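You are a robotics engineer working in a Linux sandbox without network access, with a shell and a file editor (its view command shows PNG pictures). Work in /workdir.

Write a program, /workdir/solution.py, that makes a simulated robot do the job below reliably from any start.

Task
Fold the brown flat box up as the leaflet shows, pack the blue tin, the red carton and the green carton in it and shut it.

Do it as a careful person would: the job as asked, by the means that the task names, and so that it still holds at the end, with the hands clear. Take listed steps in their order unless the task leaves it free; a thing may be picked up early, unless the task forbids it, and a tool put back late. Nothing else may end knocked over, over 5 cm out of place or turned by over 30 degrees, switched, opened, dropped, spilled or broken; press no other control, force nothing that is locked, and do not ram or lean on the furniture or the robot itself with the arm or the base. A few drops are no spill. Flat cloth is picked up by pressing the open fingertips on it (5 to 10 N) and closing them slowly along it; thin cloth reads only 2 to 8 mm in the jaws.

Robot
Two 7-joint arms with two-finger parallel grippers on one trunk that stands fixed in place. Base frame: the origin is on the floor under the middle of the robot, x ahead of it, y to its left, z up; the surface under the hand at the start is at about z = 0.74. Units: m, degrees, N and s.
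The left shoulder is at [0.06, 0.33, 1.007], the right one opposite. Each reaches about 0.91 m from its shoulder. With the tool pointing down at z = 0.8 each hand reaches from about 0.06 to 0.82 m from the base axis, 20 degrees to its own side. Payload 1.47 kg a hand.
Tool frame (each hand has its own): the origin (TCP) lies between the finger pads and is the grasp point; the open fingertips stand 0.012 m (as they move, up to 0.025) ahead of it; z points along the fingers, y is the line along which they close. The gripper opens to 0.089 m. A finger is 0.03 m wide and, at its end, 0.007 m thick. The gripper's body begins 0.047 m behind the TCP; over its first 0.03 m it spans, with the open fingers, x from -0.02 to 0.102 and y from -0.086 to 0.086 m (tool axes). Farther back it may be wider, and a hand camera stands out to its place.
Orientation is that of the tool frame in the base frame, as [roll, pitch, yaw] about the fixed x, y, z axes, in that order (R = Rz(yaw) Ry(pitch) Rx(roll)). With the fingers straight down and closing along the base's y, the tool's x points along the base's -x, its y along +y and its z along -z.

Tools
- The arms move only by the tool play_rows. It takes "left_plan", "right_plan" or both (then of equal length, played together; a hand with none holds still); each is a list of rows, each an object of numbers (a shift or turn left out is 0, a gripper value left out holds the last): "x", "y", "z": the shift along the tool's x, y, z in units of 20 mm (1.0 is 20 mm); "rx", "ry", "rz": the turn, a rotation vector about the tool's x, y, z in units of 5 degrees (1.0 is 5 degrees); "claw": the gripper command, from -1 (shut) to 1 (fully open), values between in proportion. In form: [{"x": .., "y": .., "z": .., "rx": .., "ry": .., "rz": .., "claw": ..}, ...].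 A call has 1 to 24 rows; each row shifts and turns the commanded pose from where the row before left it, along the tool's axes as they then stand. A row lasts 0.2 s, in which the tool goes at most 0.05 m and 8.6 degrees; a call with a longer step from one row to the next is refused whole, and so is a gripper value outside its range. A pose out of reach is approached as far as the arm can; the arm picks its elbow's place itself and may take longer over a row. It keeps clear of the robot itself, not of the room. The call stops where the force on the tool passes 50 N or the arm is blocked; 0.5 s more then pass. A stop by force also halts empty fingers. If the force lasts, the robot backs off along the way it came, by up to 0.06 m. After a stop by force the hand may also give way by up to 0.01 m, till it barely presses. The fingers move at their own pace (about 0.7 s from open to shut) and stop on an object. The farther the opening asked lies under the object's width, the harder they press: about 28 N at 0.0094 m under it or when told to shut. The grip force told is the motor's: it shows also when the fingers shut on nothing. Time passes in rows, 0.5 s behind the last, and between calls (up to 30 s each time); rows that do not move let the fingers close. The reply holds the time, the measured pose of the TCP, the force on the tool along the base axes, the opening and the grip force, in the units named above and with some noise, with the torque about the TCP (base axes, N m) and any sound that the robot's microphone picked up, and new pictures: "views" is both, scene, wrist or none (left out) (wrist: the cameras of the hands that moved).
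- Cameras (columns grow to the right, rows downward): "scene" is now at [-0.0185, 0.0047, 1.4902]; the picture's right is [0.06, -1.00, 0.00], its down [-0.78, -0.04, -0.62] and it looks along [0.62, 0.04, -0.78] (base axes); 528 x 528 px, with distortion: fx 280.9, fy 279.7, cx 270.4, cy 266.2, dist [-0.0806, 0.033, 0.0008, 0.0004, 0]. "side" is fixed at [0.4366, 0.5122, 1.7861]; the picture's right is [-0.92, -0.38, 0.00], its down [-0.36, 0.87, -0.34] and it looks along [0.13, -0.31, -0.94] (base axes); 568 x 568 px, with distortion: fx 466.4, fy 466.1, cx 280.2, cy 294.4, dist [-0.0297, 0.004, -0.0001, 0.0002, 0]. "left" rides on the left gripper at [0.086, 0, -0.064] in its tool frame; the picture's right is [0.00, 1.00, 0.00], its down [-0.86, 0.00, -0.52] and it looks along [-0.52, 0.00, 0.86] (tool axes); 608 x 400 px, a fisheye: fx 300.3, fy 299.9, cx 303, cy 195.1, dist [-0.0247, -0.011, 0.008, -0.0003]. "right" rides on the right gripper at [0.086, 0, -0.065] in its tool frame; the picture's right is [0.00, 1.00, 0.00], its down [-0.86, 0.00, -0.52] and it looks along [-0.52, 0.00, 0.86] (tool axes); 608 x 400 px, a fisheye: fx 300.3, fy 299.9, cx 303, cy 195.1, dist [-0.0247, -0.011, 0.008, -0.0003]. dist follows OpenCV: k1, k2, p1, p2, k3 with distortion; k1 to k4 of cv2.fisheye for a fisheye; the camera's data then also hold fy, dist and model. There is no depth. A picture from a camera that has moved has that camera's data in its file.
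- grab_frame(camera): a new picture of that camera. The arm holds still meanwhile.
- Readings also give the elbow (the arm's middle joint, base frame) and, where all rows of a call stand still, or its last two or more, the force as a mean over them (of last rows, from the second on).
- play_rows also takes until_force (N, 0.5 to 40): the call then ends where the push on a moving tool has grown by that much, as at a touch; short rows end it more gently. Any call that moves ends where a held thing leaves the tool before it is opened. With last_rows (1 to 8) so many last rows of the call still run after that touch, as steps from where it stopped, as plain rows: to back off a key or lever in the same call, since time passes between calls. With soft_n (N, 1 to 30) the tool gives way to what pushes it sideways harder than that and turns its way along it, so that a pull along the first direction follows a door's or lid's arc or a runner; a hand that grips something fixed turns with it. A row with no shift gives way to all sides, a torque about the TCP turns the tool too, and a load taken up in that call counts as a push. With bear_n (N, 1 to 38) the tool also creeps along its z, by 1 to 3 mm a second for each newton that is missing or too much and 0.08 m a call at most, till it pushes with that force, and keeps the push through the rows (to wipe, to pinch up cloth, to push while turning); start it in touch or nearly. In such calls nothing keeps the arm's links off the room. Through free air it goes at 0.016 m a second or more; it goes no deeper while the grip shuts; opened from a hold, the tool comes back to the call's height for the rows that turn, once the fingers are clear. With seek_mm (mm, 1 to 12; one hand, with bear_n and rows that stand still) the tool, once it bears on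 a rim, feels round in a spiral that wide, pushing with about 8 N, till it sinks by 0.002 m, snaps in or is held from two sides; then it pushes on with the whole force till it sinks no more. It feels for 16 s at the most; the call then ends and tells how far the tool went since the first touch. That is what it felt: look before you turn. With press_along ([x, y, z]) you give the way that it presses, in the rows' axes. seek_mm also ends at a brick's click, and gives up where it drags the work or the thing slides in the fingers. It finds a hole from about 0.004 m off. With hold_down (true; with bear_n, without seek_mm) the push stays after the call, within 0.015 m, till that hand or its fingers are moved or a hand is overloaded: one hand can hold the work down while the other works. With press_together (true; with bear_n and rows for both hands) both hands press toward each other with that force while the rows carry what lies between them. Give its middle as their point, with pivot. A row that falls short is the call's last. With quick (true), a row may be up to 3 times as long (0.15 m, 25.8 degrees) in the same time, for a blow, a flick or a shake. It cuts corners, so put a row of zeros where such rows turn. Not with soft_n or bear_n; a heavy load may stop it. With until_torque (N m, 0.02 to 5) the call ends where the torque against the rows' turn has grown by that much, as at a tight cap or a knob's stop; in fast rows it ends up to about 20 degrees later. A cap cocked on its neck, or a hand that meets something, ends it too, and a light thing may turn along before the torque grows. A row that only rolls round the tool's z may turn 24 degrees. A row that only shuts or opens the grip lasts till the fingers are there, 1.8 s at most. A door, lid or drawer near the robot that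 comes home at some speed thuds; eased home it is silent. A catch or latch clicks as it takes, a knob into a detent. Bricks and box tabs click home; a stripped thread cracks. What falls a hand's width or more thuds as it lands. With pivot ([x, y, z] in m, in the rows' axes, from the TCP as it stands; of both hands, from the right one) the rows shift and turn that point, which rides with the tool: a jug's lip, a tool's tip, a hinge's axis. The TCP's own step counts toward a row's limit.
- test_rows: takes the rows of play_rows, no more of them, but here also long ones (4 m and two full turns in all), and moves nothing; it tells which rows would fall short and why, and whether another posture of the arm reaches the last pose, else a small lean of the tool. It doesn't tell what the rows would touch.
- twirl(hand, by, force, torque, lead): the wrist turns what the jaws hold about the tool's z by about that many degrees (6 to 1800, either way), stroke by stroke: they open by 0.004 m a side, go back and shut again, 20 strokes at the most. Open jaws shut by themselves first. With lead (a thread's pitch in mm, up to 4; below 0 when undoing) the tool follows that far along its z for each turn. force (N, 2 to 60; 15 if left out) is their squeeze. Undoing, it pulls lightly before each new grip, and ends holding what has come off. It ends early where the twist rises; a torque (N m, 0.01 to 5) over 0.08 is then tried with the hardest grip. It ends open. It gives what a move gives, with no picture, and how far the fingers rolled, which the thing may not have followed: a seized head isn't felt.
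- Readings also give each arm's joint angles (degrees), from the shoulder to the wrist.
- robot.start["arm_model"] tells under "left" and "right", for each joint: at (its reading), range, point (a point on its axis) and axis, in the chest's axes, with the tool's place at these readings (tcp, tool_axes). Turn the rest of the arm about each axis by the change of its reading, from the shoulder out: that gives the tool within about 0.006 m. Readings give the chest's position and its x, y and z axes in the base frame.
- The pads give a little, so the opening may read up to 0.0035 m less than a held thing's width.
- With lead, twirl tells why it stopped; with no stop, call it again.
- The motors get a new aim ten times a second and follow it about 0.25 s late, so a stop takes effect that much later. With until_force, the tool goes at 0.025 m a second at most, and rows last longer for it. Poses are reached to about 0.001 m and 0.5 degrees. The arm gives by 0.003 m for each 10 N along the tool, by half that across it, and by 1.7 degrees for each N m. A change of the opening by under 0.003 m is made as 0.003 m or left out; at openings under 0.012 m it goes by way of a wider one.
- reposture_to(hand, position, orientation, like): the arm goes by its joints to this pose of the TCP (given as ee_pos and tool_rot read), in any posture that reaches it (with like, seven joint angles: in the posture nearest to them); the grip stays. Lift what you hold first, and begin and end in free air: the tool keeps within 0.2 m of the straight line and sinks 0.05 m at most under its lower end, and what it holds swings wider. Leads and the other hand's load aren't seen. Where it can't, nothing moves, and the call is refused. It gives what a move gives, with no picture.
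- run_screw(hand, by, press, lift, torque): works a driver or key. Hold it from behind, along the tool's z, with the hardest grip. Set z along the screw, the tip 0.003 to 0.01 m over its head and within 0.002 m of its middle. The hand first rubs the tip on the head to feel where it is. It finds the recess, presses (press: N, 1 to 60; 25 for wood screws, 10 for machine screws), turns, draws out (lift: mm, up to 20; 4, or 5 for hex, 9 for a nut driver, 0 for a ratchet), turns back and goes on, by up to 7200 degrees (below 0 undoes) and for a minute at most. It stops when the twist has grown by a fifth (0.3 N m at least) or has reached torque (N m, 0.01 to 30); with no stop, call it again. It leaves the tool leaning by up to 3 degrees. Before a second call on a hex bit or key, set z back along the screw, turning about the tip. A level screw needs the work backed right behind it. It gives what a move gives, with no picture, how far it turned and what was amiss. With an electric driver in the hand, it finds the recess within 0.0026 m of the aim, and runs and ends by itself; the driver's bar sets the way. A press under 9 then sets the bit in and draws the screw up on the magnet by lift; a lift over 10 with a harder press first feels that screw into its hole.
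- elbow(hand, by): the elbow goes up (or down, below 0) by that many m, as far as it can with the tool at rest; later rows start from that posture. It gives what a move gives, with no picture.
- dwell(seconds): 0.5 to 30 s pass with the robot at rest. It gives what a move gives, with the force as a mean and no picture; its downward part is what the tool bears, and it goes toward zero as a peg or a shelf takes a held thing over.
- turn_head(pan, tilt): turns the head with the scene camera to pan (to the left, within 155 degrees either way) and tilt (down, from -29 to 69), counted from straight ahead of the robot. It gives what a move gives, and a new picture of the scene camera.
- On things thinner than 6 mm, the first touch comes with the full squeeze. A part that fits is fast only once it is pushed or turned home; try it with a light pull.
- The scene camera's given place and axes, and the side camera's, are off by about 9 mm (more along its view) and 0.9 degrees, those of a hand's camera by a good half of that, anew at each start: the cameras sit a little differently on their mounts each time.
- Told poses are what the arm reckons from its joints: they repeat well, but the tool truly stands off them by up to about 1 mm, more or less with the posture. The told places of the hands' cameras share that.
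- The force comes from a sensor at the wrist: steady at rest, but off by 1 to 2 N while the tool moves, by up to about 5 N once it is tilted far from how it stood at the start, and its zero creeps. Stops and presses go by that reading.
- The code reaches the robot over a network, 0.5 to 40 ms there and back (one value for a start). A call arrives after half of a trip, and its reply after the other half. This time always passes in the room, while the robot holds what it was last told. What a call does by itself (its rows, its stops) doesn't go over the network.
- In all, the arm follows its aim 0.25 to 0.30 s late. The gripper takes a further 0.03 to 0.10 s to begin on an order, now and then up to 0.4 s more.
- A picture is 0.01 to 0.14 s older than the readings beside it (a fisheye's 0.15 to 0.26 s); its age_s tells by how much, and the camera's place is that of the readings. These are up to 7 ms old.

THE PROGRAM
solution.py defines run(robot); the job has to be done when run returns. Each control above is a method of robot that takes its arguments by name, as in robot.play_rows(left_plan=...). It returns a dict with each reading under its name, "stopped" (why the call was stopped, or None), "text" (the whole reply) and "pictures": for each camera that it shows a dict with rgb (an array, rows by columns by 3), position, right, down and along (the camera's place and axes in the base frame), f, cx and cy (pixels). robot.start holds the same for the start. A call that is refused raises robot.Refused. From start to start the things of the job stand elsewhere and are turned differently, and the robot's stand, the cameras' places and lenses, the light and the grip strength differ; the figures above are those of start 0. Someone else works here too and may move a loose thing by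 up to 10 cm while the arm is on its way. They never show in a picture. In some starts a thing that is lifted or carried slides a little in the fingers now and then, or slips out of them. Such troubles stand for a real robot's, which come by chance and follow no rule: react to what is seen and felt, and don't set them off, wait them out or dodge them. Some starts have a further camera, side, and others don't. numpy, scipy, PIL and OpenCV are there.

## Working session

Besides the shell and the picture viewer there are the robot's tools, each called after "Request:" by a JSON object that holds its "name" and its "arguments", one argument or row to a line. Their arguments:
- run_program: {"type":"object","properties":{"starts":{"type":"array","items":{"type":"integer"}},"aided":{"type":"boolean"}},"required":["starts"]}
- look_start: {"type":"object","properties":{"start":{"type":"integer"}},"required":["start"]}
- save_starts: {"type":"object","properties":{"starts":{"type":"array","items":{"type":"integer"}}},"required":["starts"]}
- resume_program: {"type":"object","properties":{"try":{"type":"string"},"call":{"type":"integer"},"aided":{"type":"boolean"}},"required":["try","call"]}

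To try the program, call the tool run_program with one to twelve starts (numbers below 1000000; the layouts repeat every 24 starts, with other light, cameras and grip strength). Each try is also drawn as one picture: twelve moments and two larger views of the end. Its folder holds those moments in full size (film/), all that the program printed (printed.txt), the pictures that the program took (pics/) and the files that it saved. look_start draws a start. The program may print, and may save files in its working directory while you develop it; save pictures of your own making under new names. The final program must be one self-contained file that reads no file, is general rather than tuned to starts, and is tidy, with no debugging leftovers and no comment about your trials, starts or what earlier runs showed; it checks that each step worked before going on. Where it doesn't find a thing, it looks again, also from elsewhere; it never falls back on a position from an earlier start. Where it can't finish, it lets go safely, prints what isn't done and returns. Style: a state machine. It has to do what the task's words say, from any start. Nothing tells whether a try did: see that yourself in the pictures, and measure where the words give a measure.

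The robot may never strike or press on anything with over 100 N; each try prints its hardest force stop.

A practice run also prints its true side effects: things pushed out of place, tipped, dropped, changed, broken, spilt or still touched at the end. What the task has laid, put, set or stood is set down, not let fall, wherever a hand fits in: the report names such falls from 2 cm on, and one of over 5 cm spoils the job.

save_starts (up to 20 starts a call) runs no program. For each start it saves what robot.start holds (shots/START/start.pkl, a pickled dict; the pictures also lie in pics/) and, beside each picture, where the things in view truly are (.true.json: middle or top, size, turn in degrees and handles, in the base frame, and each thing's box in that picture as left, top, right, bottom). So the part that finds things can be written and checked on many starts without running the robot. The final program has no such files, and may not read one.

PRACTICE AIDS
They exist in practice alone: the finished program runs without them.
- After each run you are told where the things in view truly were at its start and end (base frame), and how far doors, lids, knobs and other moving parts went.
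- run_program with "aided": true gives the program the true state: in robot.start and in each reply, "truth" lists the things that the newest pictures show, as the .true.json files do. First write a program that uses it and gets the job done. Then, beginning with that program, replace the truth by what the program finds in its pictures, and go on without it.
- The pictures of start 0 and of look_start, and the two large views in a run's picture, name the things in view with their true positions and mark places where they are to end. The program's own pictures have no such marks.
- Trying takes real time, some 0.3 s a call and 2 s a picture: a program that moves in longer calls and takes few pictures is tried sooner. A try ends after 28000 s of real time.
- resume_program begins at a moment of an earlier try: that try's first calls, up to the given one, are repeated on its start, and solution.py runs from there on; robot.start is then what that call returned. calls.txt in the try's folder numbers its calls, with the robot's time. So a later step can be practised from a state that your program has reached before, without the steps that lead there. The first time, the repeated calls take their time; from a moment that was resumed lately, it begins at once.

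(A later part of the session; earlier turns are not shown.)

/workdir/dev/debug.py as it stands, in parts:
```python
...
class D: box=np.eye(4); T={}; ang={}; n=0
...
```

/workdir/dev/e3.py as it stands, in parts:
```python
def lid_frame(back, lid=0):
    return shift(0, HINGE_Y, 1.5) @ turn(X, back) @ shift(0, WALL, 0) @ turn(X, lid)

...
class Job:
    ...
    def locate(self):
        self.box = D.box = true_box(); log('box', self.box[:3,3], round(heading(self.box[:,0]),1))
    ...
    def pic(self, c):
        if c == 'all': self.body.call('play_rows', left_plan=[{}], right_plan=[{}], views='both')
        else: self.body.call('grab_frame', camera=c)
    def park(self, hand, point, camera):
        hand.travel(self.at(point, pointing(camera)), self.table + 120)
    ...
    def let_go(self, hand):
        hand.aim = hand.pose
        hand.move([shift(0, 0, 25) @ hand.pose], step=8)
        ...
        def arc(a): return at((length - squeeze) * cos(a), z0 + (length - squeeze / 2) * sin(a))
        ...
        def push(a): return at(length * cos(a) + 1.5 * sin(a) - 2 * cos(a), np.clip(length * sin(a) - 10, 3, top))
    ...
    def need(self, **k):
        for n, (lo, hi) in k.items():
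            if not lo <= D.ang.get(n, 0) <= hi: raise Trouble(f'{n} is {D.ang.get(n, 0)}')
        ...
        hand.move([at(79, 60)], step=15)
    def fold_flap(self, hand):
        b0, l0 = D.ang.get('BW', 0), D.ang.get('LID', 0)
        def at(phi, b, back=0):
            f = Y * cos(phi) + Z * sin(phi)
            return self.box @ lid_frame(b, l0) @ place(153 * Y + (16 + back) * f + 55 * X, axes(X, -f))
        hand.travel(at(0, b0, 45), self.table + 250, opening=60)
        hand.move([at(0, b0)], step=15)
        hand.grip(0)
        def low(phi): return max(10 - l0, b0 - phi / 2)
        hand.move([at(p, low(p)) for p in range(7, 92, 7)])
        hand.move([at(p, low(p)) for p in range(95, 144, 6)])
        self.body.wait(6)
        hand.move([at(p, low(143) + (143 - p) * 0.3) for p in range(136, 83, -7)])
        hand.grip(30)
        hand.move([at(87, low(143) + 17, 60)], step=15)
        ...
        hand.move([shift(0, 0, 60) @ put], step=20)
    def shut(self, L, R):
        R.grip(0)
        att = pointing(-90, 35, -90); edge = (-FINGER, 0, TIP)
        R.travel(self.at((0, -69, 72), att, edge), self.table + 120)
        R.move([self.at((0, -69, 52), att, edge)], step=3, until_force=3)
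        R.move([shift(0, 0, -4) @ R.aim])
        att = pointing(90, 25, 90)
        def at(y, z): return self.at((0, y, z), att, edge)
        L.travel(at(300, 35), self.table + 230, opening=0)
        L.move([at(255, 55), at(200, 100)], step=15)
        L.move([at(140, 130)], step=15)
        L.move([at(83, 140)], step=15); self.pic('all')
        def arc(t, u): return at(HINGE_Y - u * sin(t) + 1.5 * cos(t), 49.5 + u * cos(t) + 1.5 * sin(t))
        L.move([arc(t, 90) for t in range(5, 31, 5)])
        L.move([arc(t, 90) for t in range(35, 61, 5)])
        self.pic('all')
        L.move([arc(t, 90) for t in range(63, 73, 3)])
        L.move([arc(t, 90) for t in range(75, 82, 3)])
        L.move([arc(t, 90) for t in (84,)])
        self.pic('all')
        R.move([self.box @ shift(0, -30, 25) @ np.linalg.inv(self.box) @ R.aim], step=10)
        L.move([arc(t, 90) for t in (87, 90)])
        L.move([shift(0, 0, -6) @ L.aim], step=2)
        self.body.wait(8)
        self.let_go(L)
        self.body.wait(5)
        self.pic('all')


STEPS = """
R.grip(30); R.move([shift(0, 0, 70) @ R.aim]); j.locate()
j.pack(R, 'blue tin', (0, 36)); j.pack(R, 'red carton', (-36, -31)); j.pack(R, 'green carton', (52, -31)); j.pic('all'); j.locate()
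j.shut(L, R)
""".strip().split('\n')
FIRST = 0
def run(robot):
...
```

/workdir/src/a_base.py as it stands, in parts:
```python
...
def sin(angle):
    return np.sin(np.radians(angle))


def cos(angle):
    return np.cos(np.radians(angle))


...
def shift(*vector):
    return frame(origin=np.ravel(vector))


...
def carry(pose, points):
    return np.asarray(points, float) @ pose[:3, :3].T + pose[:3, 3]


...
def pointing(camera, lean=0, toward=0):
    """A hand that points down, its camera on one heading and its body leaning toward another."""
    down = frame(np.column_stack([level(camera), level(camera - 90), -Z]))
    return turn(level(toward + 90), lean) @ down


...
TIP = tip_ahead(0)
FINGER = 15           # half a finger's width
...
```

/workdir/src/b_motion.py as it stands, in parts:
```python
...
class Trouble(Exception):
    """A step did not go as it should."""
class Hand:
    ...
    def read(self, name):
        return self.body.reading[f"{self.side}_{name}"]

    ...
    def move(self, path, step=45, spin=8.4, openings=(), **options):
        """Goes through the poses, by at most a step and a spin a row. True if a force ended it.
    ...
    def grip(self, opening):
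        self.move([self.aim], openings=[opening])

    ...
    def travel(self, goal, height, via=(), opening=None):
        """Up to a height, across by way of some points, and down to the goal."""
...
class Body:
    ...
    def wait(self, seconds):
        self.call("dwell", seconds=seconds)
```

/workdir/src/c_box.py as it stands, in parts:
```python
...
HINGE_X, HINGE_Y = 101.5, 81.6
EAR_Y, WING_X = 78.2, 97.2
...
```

```bash
cd /workdir && ./L
```

```text
## /workdir/runs/030_start16
box [440.2 105.  740. ] 0.0
== step 0 R.grip(30); R.move([shift(0, 0, 70) @ R.
1 grip/<module> t402 R[0. -78.5 19.1] F[0. -0.1 -0.1] w30.4   | WT=77 box[ 0.  -0.4] -0.2
2 <modul/run t403 R[-0.3 -78.1 89.1] F[0.1 0.2 -0.3] w30.4   | box[ 0.  -0.4] -0.2
box [440.2 104.6 740. ] -0.2
== step 1 j.pack(R, 'blue tin', (0, 36)); j.pack(R
3 travel/pack t406 R[-9.2 -333.3  42.4] F[0.1 -0.1 -0.3] w71.7   | LID=18 LW=78 RW=77 box[-0.2  0.2] 0.2
4 pack/<module> t407 R[-8.9 -331.8  18.2] F[-0.1 0.2 -0.1] w71.7   | box[-0.2  0.2] 0.2
5 grip/pack t409 R[-9.1 -332.9  14.8] F[0. 0. 0.] w56.0   | box[-0.2  0.2] 0.2
6 travel/pack t412 R[1.6 37.1 16. ] F[0.3 0. -1.5] w56.0   | box[ 0. -0.] -0.0
7 pack/<module> t413 R[1.2 36.8 12.7] F[0. -0.2 0.1] w56.0 TOUCH  | box[ 0. -0.] -0.0
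8 grip/pack t414 R[1.2 36.8 13.6] F[0.1 0. -0.2] w60.5   | box[ 0. -0.] -0.0
9 pack/<module> t415 R[0.1 35.2 71.6] F[-0.1 -0. -0.3] w60.5   | box[ 0. -0.] -0.0
10 travel/pack t417 R[ 9.7 -250.7  42.4] F[-0.1 0.5 0.1] w60.5   | box[0.1 0.1] -0.2
11 pack/<module> t419 R[10. -250.2  18. ] F[0.1 0. -0.3] w60.5   | box[0.1 0.1] -0.2
12 grip/pack t420 R[ 9.3 -250.4  15.3] F[-0.4 -0.1 0.1] w45.8   | box[0.1 0.1] -0.2
13 travel/pack t422 R[-36.7 -31.1 16.4] F[0.1 0.1 -0.5] w45.8   | box[ 0. -0.] -0.0
14 pack/<module> t423 R[-35.9 -30.4 12.4] F[0.4 0.3 -0.1] w45.8 TOUCH  | box[ 0. -0.] -0.0
15 grip/pack t424 R[-36. -30.4 13.1] F[0.1 0.1 -0.2] w51.1   | box[ 0. -0.] -0.0
16 pack/<module> t425 R[-35.9 -31.8 73.2] F[0.  0. -0.4] w51.1   | box[ 0. -0.] -0.0
17 travel/pack t427 R[27.2 -174.7  40.1] F[0.2 0. -0.1] w58.4   | box[0.1 0.1] -0.1
18 pack/<module> t428 R[27.1 -174.3  15.2] F[0.1 0.1 -0.1] w58.4   | box[0.1 0.1] -0.1
19 grip/pack t430 R[27.2 -174.2  13.1] F[0.2 0. 0. ] w41.6   | box[0.1 0.1] -0.1
20 travel/pack t432 R[52.9 -31.1 14.3] F[0.1 0.1 -0.3] w41.6   | box[ 0. -0.] -0.0
21 pack/<module> t433 R[52.4 -31.1 10.7] F[0.3 0.2 0.3] w41.6 TOUCH  | box[ 0. -0.] -0.0
22 grip/pack t434 R[52.4 -31.1 11.3] F[0.2 0. 0. ] w46.9   | box[ 0. -0.] -0.0
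23 pack/<module> t435 R[51.3 -31.5 70.8] F[0.3 0. -0.5] w46.9   | box[ 0. -0.] -0.0
24 <modul/run t436 L[-0.5 300.3 229.7] F[-0.2 -0.1 0.1] w30.1 R[51.8 -31.6 70.6] F[-0.  0.1 -0.4] w46.9   | box[ 0. -0.] -0.0
box [440.2 104.6 740. ] -0.2
== step 2 j.shut(L, R)
25 grip/shut t437 R[51.8 -31.6 69.4] F[-0.  0.1 -0.3]   | box[ 0. -0.] -0.0
26 travel/shut t441 R[-0. -81.6 63.7] F[0. -0.1 -0.3]   | box[ 0. -0.] -0.0
27 shut/<module> t443 R[-0.1 -81.6 51.3] F[0.3 -0.6 -0.1] TOUCH  | box[ 0. -0.] -0.0
28 shut/<module> t443 R[0.2 -80.8 51.1] F[-2.5 -1.8 7.7]   | box[ 0. -0.] -0.0
29 travel/shut t446 L[-0.5 313.9 28.2] F[-0.5 0.1 0.1] r[0.3 -81.  51.1] F[-2.3 -1.8 7.5]   | box[0.1 0.3] 0.1
30 shut/<module> t448 L[-0.1 213.  94.4] F[-0.  0.6 0.1] r[0.5 -81.1 50.9] F[-1.5 -1.8 6.8]   | BW=25 LID=27 box[0.2 0.2] 0.0
31 shut/<module> t450 L[-0.2 153.4 124.3] F[-0.2 0.9 -0.8] r[0.6 -81.2 50.8] F[-1.4 -1.8 6.6]   | BW=42 LID=36 box[0.2 0.2] 0.0
32 shut/<module> t451 L[0.4 96.3 133.9] F[-0.2 1.4 -0.5] r[0.6 -81.2 50.8] F[-1.4 -1.8 6.7]   | BW=61 LID=43 box[0.2 0.4] 0.0
33 shut/<module> t452 L[0.4 96.7 134. ] F[-0.3 1.3 0.3] R[0.6 -81.2 50.8] F[-1.4 -2.  6.9]   | box[0.2 0.4] 0.0
34 shut/<module> t454 L[-0.3 51.3 122.6] F[0.4 1.2 0.6] r[0.7 -81.2 50.8] F[-1.5 -1.9 6.8]   | BW=80 box[0.2 0.5] -0.0
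35 shut/<module> t456 L[6.4 27.7 109.9] F[-10.  24.1 37.1] r[3.4 -85.1 52.1] F[1.2 -6.7 8.8]   | FW=90 BW=90 LW=77 RW=76 box[ 5.7 -5.9] -1.9
36 shut/<module> t456 L[6.5 27.2 110. ] F[-9.5 23.2 36.8] R[3.5 -85.2 52.1] F[1.3 -6.8 8.8]   | box[ 5.7 -6.2] -1.9
37 shut/<module> t457 L[6.8 26.5 110.2] F[-1.4 1.6 3.1] r[5.2 -85.7 54.1] F[-0.9 -2.4 4.4] stopped in row 2 (left hand): the force on the tool passed its limit at 52 N (the readings are from after the stop); the commanded pose is now the measured one
TROUBLE Trouble('the left hand was stopped: stopped in row 2 (left hand): the force on the tool passed its limit at 52 N (the readings are from after the stop); the commanded pose is now the measured one') [8.0, -3.1, 9.0, 141.0, 41.2, 40.5, 75.3] [7
{'LS': 88.7, 'RS': 88.7, 'RFE': 89.6, 'LBE': 95.7, 'RBE': 94.5, 'FW': 90.5, 'WT': 76.2, 'IW': 102.7, 'BW': 90.7, 'FL': 84.6, 'LID': 41.4, 'LW': 76.7, 'RW': 76.2} 261
```

```bash
cd /workdir
python3 - <<'E'
s=open('dev/e3.py').read()
a=s.index('STEPS = """'); b=s.index('""".strip()')
s=s[:a]+'''STEPS = """
R.travel(j.at((0, -80, 22), pointing(0)), j.table + 100, opening=22); R.grip(0); j.pic('all')
j.flatten_wing(L, -1); j.flatten_wing(L, 1); j.park(L, (0, 300, 160), 90); j.pic('all')
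R.grip(24); R.move([shift(0, 0, 60) @ R.aim]); j.locate()
j.shut(L, R)
'''+s[b:]
s=s.replace("    def fold_flap(","""    def flatten_wing(self, hand, s):
        b0, l0 = D.ang.get('BW', 0), D.ang.get('LID', 0)
        att, spot = pointing(0), (-FINGER * s, 0, TIP)
        def at(a, k, out=0):
            lid = lid_frame(b0 * k, l0 * k)
            return self.at(carry(lid, (s * (WING_X + out + 31 * cos(a) + 1.5 * sin(a)), 85, 31 * sin(a) - 1.5 * cos(a))), att, spot)
        hand.travel(at(78, 1, 12), self.table + 150, opening=0)
        hand.move([at(90, 1), at(105, 0.7), at(120, 0.3), at(135, 0), at(146, 0), at(156, 0)], step=8)
        self.body.wait(5)
        hand.move([at(135, 0), at(110, 0.5), at(90, 1), at(78, 1, 8)], step=15)
    def fold_flap(""")
s=s.replace("""        L.move([arc(t, 90) for t in range(35, 61, 5)])
""","""        for t in (40, 50, 60):
            if L.move([arc(t, 90)], until_force=8): raise Trouble('jam')
""")
open('dev/e3.py','w').write(s)
E
./B e3
```

```text
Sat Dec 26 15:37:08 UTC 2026
```

Request:
{"name": "resume_program", "arguments": {
  "try": "030_start16",
  "call": 201,
  "aided": true
}}

```text
start 16: the program ran to its end; ended at 491 s after 26 calls; force stops 0; side effects: parcel front is still touched; parcel roll is still touched; parcel lid is still touched; picture: runs/031_start16/film.png
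truly, at the start (base frame, m): brown flat box middle [0.449, 0.211, 0.741], turned 0.0 degrees; blue tin middle [0.43, -0.228, 0.755], turned -11.0 degrees; brown flat box inside top [0.449, 0.213, 0.743], turned 0.0 degrees; red carton middle [0.449, -0.146, 0.756], turned -16.0 degrees; green carton middle [0.467, -0.07, 0.755], turned -16.0 degrees; goods board middle [0.448, -0.152, 0.743], turned -13.0 degrees; brown flat box left side middle [0.323, 0.211, 0.741], turned to 0.0 degrees (shut 90.0, open 0.0); brown flat box front wall middle [0.449, 0.105, 0.741], turned to -0.0 degrees (shut 90.0, open 0.0); brown flat box back wall middle [0.449, 0.317, 0.741], turned to -0.0 degrees (shut 90.0, open 0.0); brown flat box wall top middle [0.449, 0.078, 0.741], turned to -0.0 degrees (shut 90.0, open 0.0); brown flat box left front ear middle [0.323, 0.104, 0.741], turned to -0.0 degrees (shut 90.0, open 0.0); brown flat box left back ear middle [0.324, 0.316, 0.741], turned to 0.0 degrees (shut 90.0, open 0.0); brown flat box inner wall middle [0.449, 0.051, 0.741], turned to 0.0 degrees (shut 90.0, open 0.0); brown flat box right side middle [0.575, 0.211, 0.741], turned to 0.0 degrees (shut 90.0, open 0.0); brown flat box right front ear middle [0.574, 0.103, 0.741], turned to -0.0 degrees (shut 90.0, open 0.0); brown flat box right back ear middle [0.574, 0.316, 0.741], turned to 0.0 degrees (shut 90.0, open 0.0)
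truly, at the end (base frame, m): brown flat box middle [0.449, 0.083, 0.741], turned -3.0 degrees; blue tin middle [0.452, 0.12, 0.752], turned -4.0 degrees; brown flat box inside top [0.449, 0.085, 0.743], turned -3.0 degrees; red carton middle [0.413, 0.054, 0.753], turned -3.0 degrees; green carton middle [0.501, 0.049, 0.752], turned -3.0 degrees; brown flat box wall top middle [0.445, 0.005, 0.79], turned to 74.3 degrees (shut 90.0, open 0.0); brown flat box inner wall middle [0.445, 0.009, 0.768], turned to 104.6 degrees (shut 90.0, open 0.0); brown flat box front wall middle [0.445, 0.002, 0.766], turned to 90.5 degrees (shut 90.0, open 0.0); brown flat box lid flap middle [0.451, 0.124, 0.902], turned to 84.8 degrees (shut 90.0, open 0.0); brown flat box lid middle [0.454, 0.173, 0.839], turned to 79.4 degrees (shut 90.0, open 0.0); brown flat box left lid wing middle [0.351, 0.161, 0.834], turned to 75.4 degrees (shut 90.0, open 0.0); brown flat box right lid wing middle [0.551, 0.15, 0.834], turned to 85.8 degrees (shut 90.0, open 0.0); brown flat box right side middle [0.551, 0.078, 0.766], turned to 88.6 degrees (shut 90.0, open 0.0); brown flat box back wall middle [0.454, 0.184, 0.755], turned to 34.4 degrees (shut 90.0, open 0.0); brown flat box left side middle [0.347, 0.088, 0.766], turned to 88.6 degrees (shut 90.0, open 0.0); brown flat box left back ear middle [0.378, 0.162, 0.766], turned to 95.6 degrees (shut 90.0, open 0.0)
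truly, parts that move: brown flat box left side turns from 90 (shut) to 0 (open) degrees: 0 at the start, 0 to 88.7 on the way, 88.6 at the end; brown flat box front wall turns from 90 (shut) to 0 (open) degrees: -0 at the start, -0 to 90.6 on the way, 90.5 at the end; brown flat box back wall turns from 90 (shut) to 0 (open) degrees: -0 at the start, -0 to 34.4 on the way, 34.4 at the end; brown flat box wall top turns from 90 (shut) to 0 (open) degrees: -0 at the start, -0 to 78.8 on the way, 74.3 at the end; brown flat box left front ear turns from 90 (shut) to 0 (open) degrees: -0 at the start, -0 to -0 on the way, -0 at the end; brown flat box left back ear turns from 90 (shut) to 0 (open) degrees: 0 at the start, 0 to 95.7 on the way, 95.6 at the end; brown flat box inner wall turns from 90 (shut) to 0 (open) degrees: 0 at the start, 0 to 104.6 on the way, 104.6 at the end; brown flat box right side turns from 90 (shut) to 0 (open) degrees: 0 at the start, 0 to 88.7 on the way, 88.6 at the end
```

```bash
cd /workdir && ./L
```

```text
## /workdir/runs/031_start16
box [440.2 104.6 740. ] -0.2
== step 0 R.travel(j.at((0, -80, 22), pointing(0))
1 travel/<module> t438 R[0.1 -80.4 21.1] F[-0.  0.1 0.1] w21.7   | box[ 0. -0.] -0.0
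2 grip/<module> t439 R[0.1 -79.6 22. ] F[-0.1 1.6 1.3] w9.5   | IW=103 box[ 0.  -1.2] -0.0
3 <modul/run t439 L[-0.4 300.4 229.8] F[-0.3 -0.2 0.2] w30.1 R[0.1 -80.3 21.9] F[1. 0.5 1.8] w9.5   | box[ 0. -2.] -0.0
== step 1 j.flatten_wing(L, -1); j.flatten_wing(L,
4 travel/flatten_ t442 L[-133.  210.6  45.3] F[0. 0. 0.] r[0.2 -80.2 21.8] F[1.2 0.1 2.3] w9.5   | LID=17 LW=78 box[ 0.2 -1.9] -0.1
5 flatte/<module> t445 L[-87.1 215.6 13.7] F[-5.4 2.7 1.3] r[3. -83.7 21.8] F[3.9 -2.7 0.9] w10.9   | BW=-0 LID=6 LW=91 box[ 9.  -5.6] -4.4
6 flatte/<module> t450 l[-86.8 215.5 14. ] F[-4.6 2.3 0.7] r[2.7 -83.6 21.8] F[3.5 -3.1 1.5] w10.9   | box[ 8.8 -5.4] -4.7
7 flatte/<module> t452 L[-128.1 210.4  44.9] F[-0.4 -0.1 0.1] r[-0.1 -80.2 21.8] F[0.3 -0.7 2.6] w9.5   | BW~7 LID=13 LW=78 box[ 0.6 -2. ] -0.6
8 travel/flatten_ t455 L[132.5 197.4 65.8] F[-0.3 -0.  0.9]   | box[ 0.4 -1.9] -0.1
9 flatte/<module> t458 L[85.8 214.7 17.5] F[1.5 0.1 3.9]   | BW=-0 LID=0 RW=144 box[-1.8 -2. ] 1.1
10 flatte/<module> t463 l[85.6 214.8 16.7] F[1.3 0. 3.5] r[-0.1 -80.2 21.7] F[-1.8 -0.4 -0.2] w9.5   | RW=146 box[-1.8 -1.8] 1.3
11 flatte/<module> t465 L[128.5 198.2 65.5] F[-0.4 0.1 0.2]   | BW~6 LID=7 RW=86 box[-0.5 -1.7] 0.2
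12 travel/park t468 L[-0.5 299.4 160.2] F[-0.1 -0.3 -0.1]   | box[ 0.1 -1.7] 0.1
13 <modul/run t469 L[-0.2 299.2 160.1] F[-0.3 -0.4 0. ] R[0.3 -79.9 21.6] F[-0.2 -0.1 -0.2] w9.5   | box[ 0.1 -1.7] 0.1
== step 2 R.grip(24); R.move([shift(0, 0, 60) @ R.
14 grip/<module> t470 R[0.2 -80.  21.4] F[0. -0.2 -0.2] w24.5   | WT=75 box[ 0.1 -1.7] 0.1
15 <modul/run t471 R[-0.3 -79.8 81.1] F[0.  0. -0.1] w24.5   | box[ 0.1 -1.7] 0.1
box [440.3 102.9 740. ] -0.0
== step 3 j.shut(L, R)
16 grip/shut t472 R[-0.2 -78.1 82. ] F[0.2 0. 0. ]   | box[-0.  0.] -0.0
17 travel/shut t476 R[0.5 -81.5 63.4] F[0.  0. -0.3]   | box[-0.  0.] -0.0
18 shut/<module> t478 R[-0. -80.7 51.7] F[0. -0.6 0. ] TOUCH  | box[-0.  0.] -0.0
19 shut/<module> t478 R[0.7 -81.  51.2] F[-1.4 -1.2 5.9]   | box[-0.  0.] -0.0
20 travel/shut t481 L[-0.9 313.7 28.3] F[-0.2 -0.3 -0.2] r[0.9 -81.5 50.9] F[-1.5 -1.9 6. ]   | box[-0.  0.] -0.0
21 shut/<module> t483 L[5.2 229. 110. ] F[-5.7 25.4 27.1] r[5.7 -90.5 54.2] F[-0.3 -14.  13.8]   | BW~-0 RFE=91 FW=91 IW=104 LID=48 FL=117 box[  5.1 -14.5] -0.2
22 shut/<module> t485 L[5.5 158.3 145.3] F[-7.8 8.7 36.3] r[5.7 -90.5 54.2] F[0.1 -13.4 13.6]   | LID=78 FL=107 box[  5.1 -14.5] -0.2
23 shut/<module> t487 L[-0.3 96.6 132.7] F[-0.6 0.4 0.4] r[2.9 -81.3 54.2] F[0.1 -2.3 10.8]   | RFE=90 BW=28 LID=80 FL=85 box[ 2.3 -4.3] -0.3
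24 shut/<module> t488 L[-0.1 96.5 132.9] F[-0.4 0.5 0. ] R[2.9 -81.3 54.2] F[0.2 -2.1 10.3]   | box[ 2.3 -4.3] -0.3
25 shut/<module> t490 L[9.7 67.6 136.3] F[-0.3 32.1 22.7] r[5.3 -93.5 53.5] F[-3.1 -19.1 16.3]   | BW=33 LW=76 box[  8.7 -16.3] -3.0 tilt1 z0.743
26 shut/<module> t491 L[12.8 65.8 136.1] F[-1.1 2.1 1.8] r[6.7 -94.3 55.5] F[-2.1 -3.6 6.9] TOUCH  | BW=34 LW=75 box[  8.9 -20.1] -2.8
TROUBLE Trouble('jam') [15.7, -7.6, -4.2, 141.0, 35.1, 44.6, 78.0] [78.9, 21.1, -47.8, 130.6, 80.0, 42.6, 60.5]
{'LS': 88.7, 'RS': 88.7, 'RFE': 89.6, 'LBE': 95.7, 'RBE': 94.5, 'FW': 90.6, 'WT': 75.0, 'IW': 104.2, 'BW': 34.4, 'RW': 85.9, 'FL': 84.9, 'LID': 80.2, 'LW': 75.4} 159
```

```bash
cd /workdir
python3 - <<'E'
s=open('dev/e3.py').read()
a=s.index('STEPS = """'); b=s.index('""".strip()')
s=s[:a]+'''STEPS = """
D.ang.update(BW=6, LID=18); R.travel(j.at((0, -79, 22), pointing(0)), j.table + 100, opening=22); R.grip(0); j.pic('all')
j.flatten_wing(L, -1); j.flatten_wing(L, 1); j.need(LW=(84, 100), RW=(84, 100))
j.sweep(L); j.pic('all')
R.grip(24); R.move([shift(0, 0, 60) @ R.aim]); j.locate()
j.shut(L, R)
'''+s[b:]
s=s.replace("at(146, 0), at(156, 0)], step=8)","at(148, 0, -2), at(160, 0, -3)], step=8)")
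a=s.index("    def shut("); b=s.index('STEPS = """')
s=s[:a]+'''    def sweep(self, hand):
        def at(y, z, lean): return self.at((0, y, z), pointing(90, lean, 90), (-FINGER, 0, TIP))
        def arc(a, r, lean): return at(HINGE_Y + r * cos(a), 1.5 + r * sin(a), lean)
        hand.travel(at(305, 26, 40), self.table + 200, opening=0)
        hand.move([at(270, 26, 40), arc(12, 176, 40), arc(25, 174, 40), arc(40, 170, 35)], step=15)
        hand.move([arc(55, 165, 30), arc(70, 160, 25), arc(85, 150, 25)], step=15)
        hand.move([arc(88, 110, 25)], step=15)
        hand.move([arc(86, 75, 25)], step=15)
        hand.move([at(84, 44, 25)], step=10)
        self.body.wait(6)
        hand.move([at(100, 44, 30), at(135, 45, 35), at(200, 80, 35)], step=15)
    def shut(self, L, R):
        R.grip(0)
        att = pointing(-90, 35, -90); edge = (-FINGER, 0, TIP)
        R.travel(self.at((0, -69, 72), att, edge), self.table + 120)
        R.move([self.at((0, -69, 52), att, edge)], step=3, until_force=3)
        R.move([shift(0, 0, -4) @ R.aim])
        def at(y, z, lean=25): return self.at((0, y, z), pointing(90, lean, 90), edge)
        L.move([at(140, 110, 35), at(110, 125, 30), at(83, 130)], step=15); self.pic('all')
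        def arc(t, u): return at(HINGE_Y - u * sin(t) + 1.5 * cos(t), 49.5 + u * cos(t) + 1.5 * sin(t))
        L.move([arc(t, 85) for t in range(5, 31, 5)])
        for t in (40, 50, 60, 70, 75, 80, 84):
            if L.move([arc(t, 85)], until_force=10): raise Trouble('jam')
        self.pic('all')
        R.move([self.box @ shift(0, -30, 25) @ np.linalg.inv(self.box) @ R.aim], step=10)
        L.move([arc(t, 85) for t in (87, 90)])
        L.move([shift(0, 0, -6) @ L.aim], step=2)
        self.body.wait(8)
        self.let_go(L)
        self.body.wait(5)
        self.pic('all')


'''+s[b:]
open('dev/e3.py','w').write(s)
E
./B e3
```

```text
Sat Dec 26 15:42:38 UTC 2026
```

Request:
{"name": "resume_program", "arguments": {
  "try": "030_start16",
  "call": 201,
  "aided": true
}}

```text
start 16: the program ran to its end; ended at 510 s after 34 calls; force stops 0; side effects: parcel roll is still touched; parcel lid is still touched; parcel flap is still touched; picture: runs/032_start16/film.png
truly, at the start (base frame, m): brown flat box middle [0.449, 0.211, 0.741], turned 0.0 degrees; blue tin middle [0.43, -0.228, 0.755], turned -11.0 degrees; brown flat box inside top [0.449, 0.213, 0.743], turned 0.0 degrees; red carton middle [0.449, -0.146, 0.756], turned -16.0 degrees; green carton middle [0.467, -0.07, 0.755], turned -16.0 degrees; goods board middle [0.448, -0.152, 0.743], turned -13.0 degrees; brown flat box left side middle [0.323, 0.211, 0.741], turned to 0.0 degrees (shut 90.0, open 0.0); brown flat box front wall middle [0.449, 0.105, 0.741], turned to -0.0 degrees (shut 90.0, open 0.0); brown flat box back wall middle [0.449, 0.317, 0.741], turned to -0.0 degrees (shut 90.0, open 0.0); brown flat box wall top middle [0.449, 0.078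, 0.741], turned to -0.0 degrees (shut 90.0, open 0.0); brown flat box left front ear middle [0.323, 0.104, 0.741], turned to -0.0 degrees (shut 90.0, open 0.0); brown flat box left back ear middle [0.324, 0.316, 0.741], turned to 0.0 degrees (shut 90.0, open 0.0); brown flat box inner wall middle [0.449, 0.051, 0.741], turned to 0.0 degrees (shut 90.0, open 0.0); brown flat box right side middle [0.575, 0.211, 0.741], turned to 0.0 degrees (shut 90.0, open 0.0); brown flat box right front ear middle [0.574, 0.103, 0.741], turned to -0.0 degrees (shut 90.0, open 0.0); brown flat box right back ear middle [0.574, 0.316, 0.741], turned to 0.0 degrees (shut 90.0, open 0.0)
truly, at the end (base frame, m): brown flat box middle [0.441, 0.103, 0.741], turned 0.0 degrees; blue tin middle [0.442, 0.141, 0.752], turned -2.0 degrees; red carton middle [0.406, 0.072, 0.753], turned 0.0 degrees; green carton middle [0.494, 0.071, 0.752], turned 0.0 degrees; brown flat box wall top middle [0.441, 0.025, 0.79], turned to 74.6 degrees (shut 90.0, open 0.0); brown flat box lid middle [0.441, 0.114, 0.82], turned to 66.0 degrees (shut 90.0, open 0.0); brown flat box lid flap middle [0.441, 0.033, 0.833], turned to 81.7 degrees (shut 90.0, open 0.0); brown flat box front wall middle [0.441, 0.021, 0.766], turned to 89.7 degrees (shut 90.0, open 0.0); brown flat box inner wall middle [0.441, 0.028, 0.768], turned to 104.3 degrees (shut 90.0, open 0.0); brown flat box back wall middle [0.441, 0.184, 0.766], turned to 90.7 degrees (shut 90.0, open 0.0); brown flat box left lid wing middle [0.344, 0.104, 0.804], turned to 90.9 degrees (shut 90.0, open 0.0); brown flat box right lid wing middle [0.538, 0.103, 0.804], turned to 89.6 degrees (shut 90.0, open 0.0); brown flat box left back ear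 middle [0.366, 0.179, 0.766], turned to 95.6 degrees (shut 90.0, open 0.0); brown flat box right back ear middle [0.517, 0.178, 0.766], turned to 95.3 degrees (shut 90.0, open 0.0); brown flat box left side middle [0.339, 0.104, 0.766], turned to 88.6 degrees (shut 90.0, open 0.0); brown flat box right side middle [0.543, 0.103, 0.766], turned to 88.6 degrees (shut 90.0, open 0.0)
truly, parts that move: brown flat box left side turns from 90 (shut) to 0 (open) degrees: 0 at the start, 0 to 88.7 on the way, 88.6 at the end; brown flat box front wall turns from 90 (shut) to 0 (open) degrees: -0 at the start, -0 to 90.3 on the way, 89.7 at the end; brown flat box back wall turns from 90 (shut) to 0 (open) degrees: -0 at the start, -0 to 90.7 on the way, 90.7 at the end; brown flat box wall top turns from 90 (shut) to 0 (open) degrees: -0 at the start, -0 to 77.2 on the way, 74.6 at the end; brown flat box left front ear turns from 90 (shut) to 0 (open) degrees: -0 at the start, -0 to -0 on the way, -0 at the end; brown flat box left back ear turns from 90 (shut) to 0 (open) degrees: 0 at the start, 0 to 95.7 on the way, 95.6 at the end; brown flat box inner wall turns from 90 (shut) to 0 (open) degrees: 0 at the start, 0 to 104.3 on the way, 104.3 at the end; brown flat box right side turns from 90 (shut) to 0 (open) degrees: 0 at the start, 0 to 88.7 on the way, 88.6 at the end
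```

```bash
cd /workdir && ./L
```

```text
## /workdir/runs/032_start16
box [440.2 104.6 740. ] -0.2
== step 0 D.ang.update(BW=6, LID=18); R.travel(j.a
1 travel/<module> t438 R[0. -78.8 21. ] F[-0.2 -0. -0.2] w21.7   | box[ 0. -0.] -0.0
2 grip/<module> t439 R[0.1 -79.1 21.5] F[0.4 -0.1 -0.2] w9.5   | IW=103 box[ 0.2 -1. ] -0.1
3 <modul/run t439 L[-0.3 300.5 229.8] F[-0.3 -0.2 0.1] w30.1 R[-0. -79.  21.6] F[0.5 0.1 -0.2] w9.5   | box[ 0. -1.] -0.0
== step 1 j.flatten_wing(L, -1); j.flatten_wing(L,
4 travel/flatten_ t442 L[-133.  193.8  68.3] F[-0.3 -0.1 0.3]   | LW=78 box[ 0.1 -0.7] 0.1
5 flatte/<module> t446 L[-81.1 214.6 14.2] F[-2.3 -0.4 3.9]   | BW=0 LID=0 LW=154 box[ 2.2 -0.8] -1.5
6 flatte/<module> t451 l[-81.1 214.8 13.9] F[-1.7 -0.4 2.8] r[0. -79.  21.5] F[2.7 0.4 -0.1] w9.5   | LW=155 box[ 2.2 -0.8] -1.5
7 flatte/<module> t453 L[-127.9 194.7  67.7] F[-0.3 0.1 0.1]   | BW~6 LID=6 LW=91 box[-0.5 -0.7] 0.2
8 travel/flatten_ t456 L[132. 206.9 53. ] F[-0.3 -0.  0.1]   | box[ 0.1 -0.9] -0.1
9 flatte/<module> t459 L[82. 214.8 16. ] F[2.5 -0.5 3.3]   | BW=0 LID=-0 RW=151 box[-2.6 -0.6] 1.3
10 flatte/<module> t464 l[81.6 214.9 15. ] F[1.2 0.2 3.3] r[-0.3 -78.9 21.5] F[-0.4 -0. -0.3] w9.5   | RW=153 box[-2.4 -0.6] 1.4
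11 flatte/<module> t466 L[128.2 206.5 52.6] F[-0.3 -0.2 0. ]   | BW~4 LID=5 RW=90 box[-0.5 -0.7] 0.2
== step 2 j.sweep(L); j.pic('all')
12 travel/sweep t471 L[-0. 317.5 16.7] F[0.2 0.1 0. ]   | box[ 0.1 -0.7] 0.1
13 sweep/<module> t474 L[-0.7 224.6 102.4] F[0.1 0.3 -0.3]   | BW~27 LID=20 box[ 0.1 -0.9] -0.1
14 sweep/<module> t476 L[-0.3 109.5 144.7] F[-0.3 1.2 0.1]   | BW=58 LID=38 box[ 0.2 -1. ] -0.1
15 sweep/<module> t478 L[-0.5 99.7 105.4] F[0.1 1.4 1.2]   | BW=66 LID=37 box[ 0.2 -1. ] -0.1
16 sweep/<module> t479 L[-0.4 101.9 70.6] F[-0.1 2.1 2.1]   | BW=72 LID=32 box[ 0.1 -1.3] -0.2
17 sweep/<module> t480 L[0.1 99.6 42.4] F[-3.5 4. 11.6] r[0.4 -79.6 21.7] F[0.5 -2.6 0. ] w9.5   | BW=84 LID=15 box[ 0.2 -1.2] -0.1
18 sweep/<module> t486 l[1. 99.2 42.6] F[-2.2 3.8 10.6] r[0.4 -80.3 21.7] F[-0.4 -3.5 0.1] w9.5   | WT=76 box[ 0.7 -1.8] -0.4
19 sweep/<module> t489 L[-0.6 214.  72.2] F[-0.2 -0.2 -0.1]   | BW=39 LID=13 box[ 0.  -0.6] 0.2
20 <modul/run t490 L[-0.6 213.7 72. ] F[-0.2 -0.3 0. ] R[0.3 -78.8 21.5] F[0.1 0.4 -0.2] w9.5   | box[ 0.  -0.6] 0.2
== step 3 R.grip(24); R.move([shift(0, 0, 60) @ R.
21 grip/<module> t491 R[0.2 -78.8 21.4] F[0.1 -0.1 -0.2] w24.5   | WT=75 box[ 0.  -0.6] 0.2
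22 <modul/run t492 R[0.3 -78.9 81.9] F[0.2 0.1 -0.2] w24.5   | box[ 0.  -0.6] 0.2
box [440.2 104.  740. ] 0.0
== step 4 j.shut(L, R)
23 grip/shut t493 R[-0.1 -78.1 81.6] F[0.1 -0.2 -0.4]   | box[0. 0.] 0.0
24 travel/shut t496 R[0.4 -81.6 63.4] F[0.1 -0.1 -0.3]   | box[0. 0.] 0.0
25 shut/<module> t498 R[-0.3 -81.3 51.4] F[0. -0.6 -0.1] TOUCH  | box[0. 0.] 0.0
26 shut/<module> t499 R[-0.3 -81.  51.3] F[-2.9 -2.3 7.5]   | box[0. 0.] 0.0
27 shut/<module> t502 L[-0.9 97.9 124.6] F[-0.1 0.7 -0.2] r[1.4 -81.2 51.4] F[-1.1 -1.7 7.1]   | IW=104 BW=82 LID=12 box[ 0.4 -0.6] -0.3
28 shut/<module> t502 L[-0.9 98.1 124.5] F[-0.1 0.7 0.2] R[1.4 -81.2 51.4] F[-1.1 -2.1 7.3]   | box[ 0.4 -0.6] -0.3
29 shut/<module> t504 L[-0.7 55.7 118.9] F[0.2 1.6 0.6] r[1.4 -81.3 51.3] F[-1. -2.1 7. ]   | BW=91 LID=27 box[ 0.7 -0.7] -0.1
30 shut/<module> t505 L[-0.6 43.2 110.6] F[0.2 2.1 0.5] r[1.4 -81.3 51.3] F[-1. -2.1 7.1]   | LID=37 box[ 0.7 -0.7] -0.1
31 shut/<module> t506 L[-0.8 32.5 100.5] F[0.1 0.6 1.8] r[1.4 -81.3 51.3] F[-1. -1.9 7.4]   | LID=47 box[ 0.7 -0.7] -0.1
32 shut/<module> t508 L[-0.7 24.3 88.4] F[0.2 1.3 1.1] r[1.4 -81.3 51.3] F[-1. -2.  7.2]   | LID=57 box[ 0.7 -0.6] -0.1
33 shut/<module> t509 L[-0.6 18.4 77.8] F[-2.7 4.1 7.2] r[1.4 -81.6 51.3] F[-1.1 -2.6 7.2]   | LID=66 box[ 0.7 -0.6] -0.1
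34 shut/<module> t510 L[-0.6 18.3 77.9] F[-0.7 1.6 2.8] TOUCH  | FL=82 box[ 0.9 -0.6] -0.1
TROUBLE Trouble('jam') [12.7, 1.0, 7.2, 142.1, 42.7, 35.7, 74.9] [78.4, 22.5, -46.2, 129.5, 81.4, 43.6, 60.1]
{'LS': 88.7, 'RS': 88.7, 'RFE': 89.6, 'LBE': 95.7, 'RBE': 94.5, 'FW': 89.6, 'WT': 74.8, 'IW': 104.2, 'BW': 90.7, 'RW': 89.7, 'FL': 81.7, 'LID': 65.9, 'LW': 91.0} 170
```

```bash
cd /workdir
python3 - <<'E'
s=open('dev/e3.py').read()
a=s.index('STEPS = """'); b=s.index('""".strip()')
s=s[:a]+'''STEPS = """
j.finish(L, R)
'''+s[b:]
s=s.replace("    def shut(",'''    def finish(self, L, R):
        edge = (-FINGER, 0, TIP)
        def at(y, z, lean=25): return self.at((0, y, z), pointing(90, lean, 90), edge)
        def arc(t, u): return at(HINGE_Y - u * sin(t) + 1.5 * cos(t), 49.5 + u * cos(t) + 1.5 * sin(t))
        R.move([shift(0, 0, 3) @ R.aim, self.at((0, -69, 58), pointing(-90, 8, -90), edge)], step=5, spin=5)
        for t in (70, 75, 80):
            if L.move([arc(t, 85)], until_force=10): raise Trouble('jam')
        self.pic('all')
        R.move([self.box @ shift(0, -40, 25) @ np.linalg.inv(self.box) @ R.aim], step=10)
        for t in (84, 87, 90): L.move([arc(t, 85)])
        L.move([shift(0, 0, -3) @ L.aim], step=2)
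        L.move([shift(0, 0, -3) @ L.aim], step=2)
        self.body.wait(8)
        self.let_go(L)
        self.body.wait(5)
        self.pic('all')
    def shut(''')
open('dev/e3.py','w').write(s)
E
./B e3
```

```text
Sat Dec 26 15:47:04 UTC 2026
```

Request:
{"name": "resume_program", "arguments": {
  "try": "032_start16",
  "call": 235,
  "aided": true
}}

```text
start 16: the program ran to its end; ended at 514 s after 4 calls; force stops 0; side effects: parcel lid is still touched; parcel flap is still touched; picture: runs/033_start16/film.png
truly, at the start (base frame, m): brown flat box middle [0.449, 0.211, 0.741], turned 0.0 degrees; blue tin middle [0.43, -0.228, 0.755], turned -11.0 degrees; brown flat box inside top [0.449, 0.213, 0.743], turned 0.0 degrees; red carton middle [0.449, -0.146, 0.756], turned -16.0 degrees; green carton middle [0.467, -0.07, 0.755], turned -16.0 degrees; goods board middle [0.448, -0.152, 0.743], turned -13.0 degrees; brown flat box left side middle [0.323, 0.211, 0.741], turned to 0.0 degrees (shut 90.0, open 0.0); brown flat box front wall middle [0.449, 0.105, 0.741], turned to -0.0 degrees (shut 90.0, open 0.0); brown flat box back wall middle [0.449, 0.317, 0.741], turned to -0.0 degrees (shut 90.0, open 0.0); brown flat box wall top middle [0.449, 0.078, 0.741], turned to -0.0 degrees (shut 90.0, open 0.0); brown flat box left front ear middle [0.323, 0.104, 0.741], turned to -0.0 degrees (shut 90.0, open 0.0); brown flat box left back ear middle [0.324, 0.316, 0.741], turned to 0.0 degrees (shut 90.0, open 0.0); brown flat box inner wall middle [0.449, 0.051, 0.741], turned to 0.0 degrees (shut 90.0, open 0.0); brown flat box right side middle [0.575, 0.211, 0.741], turned to 0.0 degrees (shut 90.0, open 0.0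); brown flat box right front ear middle [0.574, 0.103, 0.741], turned to -0.0 degrees (shut 90.0, open 0.0); brown flat box right back ear middle [0.574, 0.316, 0.741], turned to 0.0 degrees (shut 90.0, open 0.0)
truly, at the end (base frame, m): brown flat box middle [0.442, 0.103, 0.741], turned 0.0 degrees; blue tin middle [0.443, 0.14, 0.752], turned -2.0 degrees; brown flat box inside top [0.442, 0.104, 0.743], turned 0.0 degrees; red carton middle [0.407, 0.072, 0.753], turned 0.0 degrees; green carton middle [0.494, 0.071, 0.752], turned 0.0 degrees; brown flat box wall top middle [0.441, 0.024, 0.79], turned to 74.6 degrees (shut 90.0, open 0.0); brown flat box lid middle [0.442, 0.109, 0.799], turned to 83.4 degrees (shut 90.0, open 0.0); brown flat box lid flap middle [0.441, 0.033, 0.789], turned to 98.2 degrees (shut 90.0, open 0.0); brown flat box inner wall middle [0.441, 0.028, 0.768], turned to 104.3 degrees (shut 90.0, open 0.0); brown flat box front wall middle [0.441, 0.021, 0.766], turned to 89.6 degrees (shut 90.0, open 0.0); brown flat box back wall middle [0.442, 0.185, 0.766], turned to 89.2 degrees (shut 90.0, open 0.0); brown flat box right front ear middle [0.514, 0.024, 0.766], turned to 89.6 degrees (shut 90.0, open 0.0); brown flat box left lid wing middle [0.345, 0.104, 0.781], turned to 90.9 degrees (shut 90.0, open 0.0); brown flat box left back ear middle [0.367, 0.179, 0.766], turned to 95.6 degrees (shut 90.0, open 0.0); brown flat box right back ear middle [0.517, 0.178, 0.766], turned to 94.7 degrees (shut 90.0, open 0.0); brown flat box right lid wing middle [0.539, 0.103, 0.781], turned to 89.6 degrees (shut 90.0, open 0.0)
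truly, parts that move: brown flat box left side turns from 90 (shut) to 0 (open) degrees: 0 at the start, 0 to 88.7 on the way, 88.6 at the end; brown flat box front wall turns from 90 (shut) to 0 (open) degrees: -0 at the start, -0 to 90.3 on the way, 89.6 at the end; brown flat box back wall turns from 90 (shut) to 0 (open) degrees: -0 at the start, -0 to 90.7 on the way, 89.2 at the end; brown flat box wall top turns from 90 (shut) to 0 (open) degrees: -0 at the start, -0 to 77.2 on the way, 74.6 at the end; brown flat box left front ear turns from 90 (shut) to 0 (open) degrees: -0 at the start, -0 to -0 on the way, -0 at the end; brown flat box left back ear turns from 90 (shut) to 0 (open) degrees: 0 at the start, 0 to 95.7 on the way, 95.6 at the end; brown flat box inner wall turns from 90 (shut) to 0 (open) degrees: 0 at the start, 0 to 104.3 on the way, 104.3 at the end; brown flat box right side turns from 90 (shut) to 0 (open) degrees: 0 at the start, 0 to 88.7 on the way, 88.6 at the end
```

```bash
cd /workdir && ./L
```

```text
## /workdir/runs/033_start16
box [441.  103.3 740. ] 0.0
== step 0 j.finish(L, R)
1 finish/<module> t512 l[-1.1 19.2 78.5] F[-0.6 1.9 3.7] R[-0.2 -84.  55.8] F[-0.6 -1.5 -1.1]   | FL=98 box[ 0.3 -0.3] -0.3
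2 finish/<module> t512 L[-0.7 16.3 72.9] F[-1.1 2.6 3.1]   | LID=72 FL=104 box[ 0.3 -0.7] -0.4
3 finish/<module> t513 L[-0.4 14.3 67.3] F[-1.5 3.3 5. ]   | LID=78 FL=105 box[ 0.3 -0.7] -0.4
4 finish/<module> t514 L[-0.8 12.9 64.5] F[-0.5 0.5 2.1] TOUCH  | BW=89 LID=83 FL=98 box[ 0.7 -0.7] -0.4
TROUBLE Trouble('jam') [13.3, 3.5, 7.8, 141.7, 44.7, 33.5, 73.4] [92.8, 30.0, -55.9, 119.9, 44.5, 46.0, 99.2]
{'RFE': 89.6, 'LBE': 95.6, 'RBE': 95.3, 'FW': 89.7, 'WT': 74.6, 'IW': 104.3, 'BW': 89.2, 'LID': 83.4, 'LW': 90.9, 'RW': 89.6, 'FL': 98.2} 227
```

```bash
cd /workdir && sed -i 's/for t in (70, 75, 80):/for t in (70, 75):/; s/for t in (84, 87, 90): L.move/for t in (80, 84, 87, 90): L.move/' dev/e3.py && ./B e3
```

```text
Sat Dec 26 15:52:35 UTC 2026
```

Request:
{"name": "resume_program", "arguments": {
  "try": "032_start16",
  "call": 235,
  "aided": true
}}

```text
start 16: the program ran to its end; ended at 530 s after 13 calls; force stops 0; side effects: none; picture: runs/034_start16/film.png
truly, at the start (base frame, m): brown flat box middle [0.449, 0.211, 0.741], turned 0.0 degrees; blue tin middle [0.43, -0.228, 0.755], turned -11.0 degrees; brown flat box inside top [0.449, 0.213, 0.743], turned 0.0 degrees; red carton middle [0.449, -0.146, 0.756], turned -16.0 degrees; green carton middle [0.467, -0.07, 0.755], turned -16.0 degrees; goods board middle [0.448, -0.152, 0.743], turned -13.0 degrees; brown flat box left side middle [0.323, 0.211, 0.741], turned to 0.0 degrees (shut 90.0, open 0.0); brown flat box front wall middle [0.449, 0.105, 0.741], turned to -0.0 degrees (shut 90.0, open 0.0); brown flat box back wall middle [0.449, 0.317, 0.741], turned to -0.0 degrees (shut 90.0, open 0.0); brown flat box wall top middle [0.449, 0.078, 0.741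], turned to -0.0 degrees (shut 90.0, open 0.0); brown flat box left front ear middle [0.323, 0.104, 0.741], turned to -0.0 degrees (shut 90.0, open 0.0); brown flat box left back ear middle [0.324, 0.316, 0.741], turned to 0.0 degrees (shut 90.0, open 0.0); brown flat box inner wall middle [0.449, 0.051, 0.741], turned to 0.0 degrees (shut 90.0, open 0.0); brown flat box right side middle [0.575, 0.211, 0.741], turned to 0.0 degrees (shut 90.0, open 0.0); brown flat box right front ear middle [0.574, 0.103, 0.741], turned to -0.0 degrees (shut 90.0, open 0.0); brown flat box right back ear middle [0.574, 0.316, 0.741], turned to 0.0 degrees (shut 90.0, open 0.0)
truly, at the end (base frame, m): brown flat box middle [0.446, 0.1, 0.741], turned -1.0 degrees; brown flat box lid middle [0.446, 0.108, 0.796], turned to 88.4 degrees (shut 90.0, open 0.0); brown flat box wall top middle [0.445, 0.022, 0.79], turned to 74.6 degrees (shut 90.0, open 0.0); brown flat box lid flap middle [0.445, 0.03, 0.782], turned to 90.0 degrees (shut 90.0, open 0.0); brown flat box back wall middle [0.447, 0.183, 0.766], turned to 87.0 degrees (shut 90.0, open 0.0); brown flat box front wall middle [0.445, 0.018, 0.766], turned to 89.6 degrees (shut 90.0, open 0.0); brown flat box left lid wing middle [0.349, 0.105, 0.777], turned to 90.9 degrees (shut 90.0, open 0.0); brown flat box right lid wing middle [0.543, 0.102, 0.777], turned to 89.6 degrees (shut 90.0, open 0.0); brown flat box left side middle [0.344, 0.101, 0.766], turned to 89.7 degrees (shut 90.0, open 0.0); brown flat box right side middle [0.547, 0.099, 0.766], turned to 89.7 degrees (shut 90.0, open 0.0); goods board middle [0.448, -0.152, 0.743], turned -13.0 degrees; yellow towel middle [0.709, -0.219, 0.741], its own corners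 [[0.842, -0.355, 0.742], [0.846, -0.095, 0.741], [0.583, -0.088, 0.741], [0.579, -0.348, 0.741]], 100% lying open; thumb nut middle [0.595, -0.392, 0.748], turned 90.0 degrees; box leaflet middle [0.87, 0.152, 0.873], turned -104.0 degrees; thumb nut middle [0.653, -0.392, 0.748], turned 90.0 degrees
truly, parts that move: brown flat box left side turns from 90 (shut) to 0 (open) degrees: 0 at the start, 0 to 89.7 on the way, 89.7 at the end; brown flat box front wall turns from 90 (shut) to 0 (open) degrees: -0 at the start, -0 to 89.7 on the way, 89.6 at the end; brown flat box back wall turns from 90 (shut) to 0 (open) degrees: -0 at the start, -0 to 90.7 on the way, 87 at the end; brown flat box wall top turns from 90 (shut) to 0 (open) degrees: -0 at the start, -0 to 74.6 on the way, 74.6 at the end; brown flat box left front ear turns from 90 (shut) to 0 (open) degrees: -0 at the start, -0 to -0 on the way, -0 at the end; brown flat box left back ear turns from 90 (shut) to 0 (open) degrees: 0 at the start, 0 to 95.6 on the way, 95.6 at the end; brown flat box inner wall turns from 90 (shut) to 0 (open) degrees: 0 at the start, 0 to 104.3 on the way, 104.3 at the end; brown flat box right side turns from 90 (shut) to 0 (open) degrees: 0 at the start, 0 to 89.7 on the way, 89.7 at the end
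```

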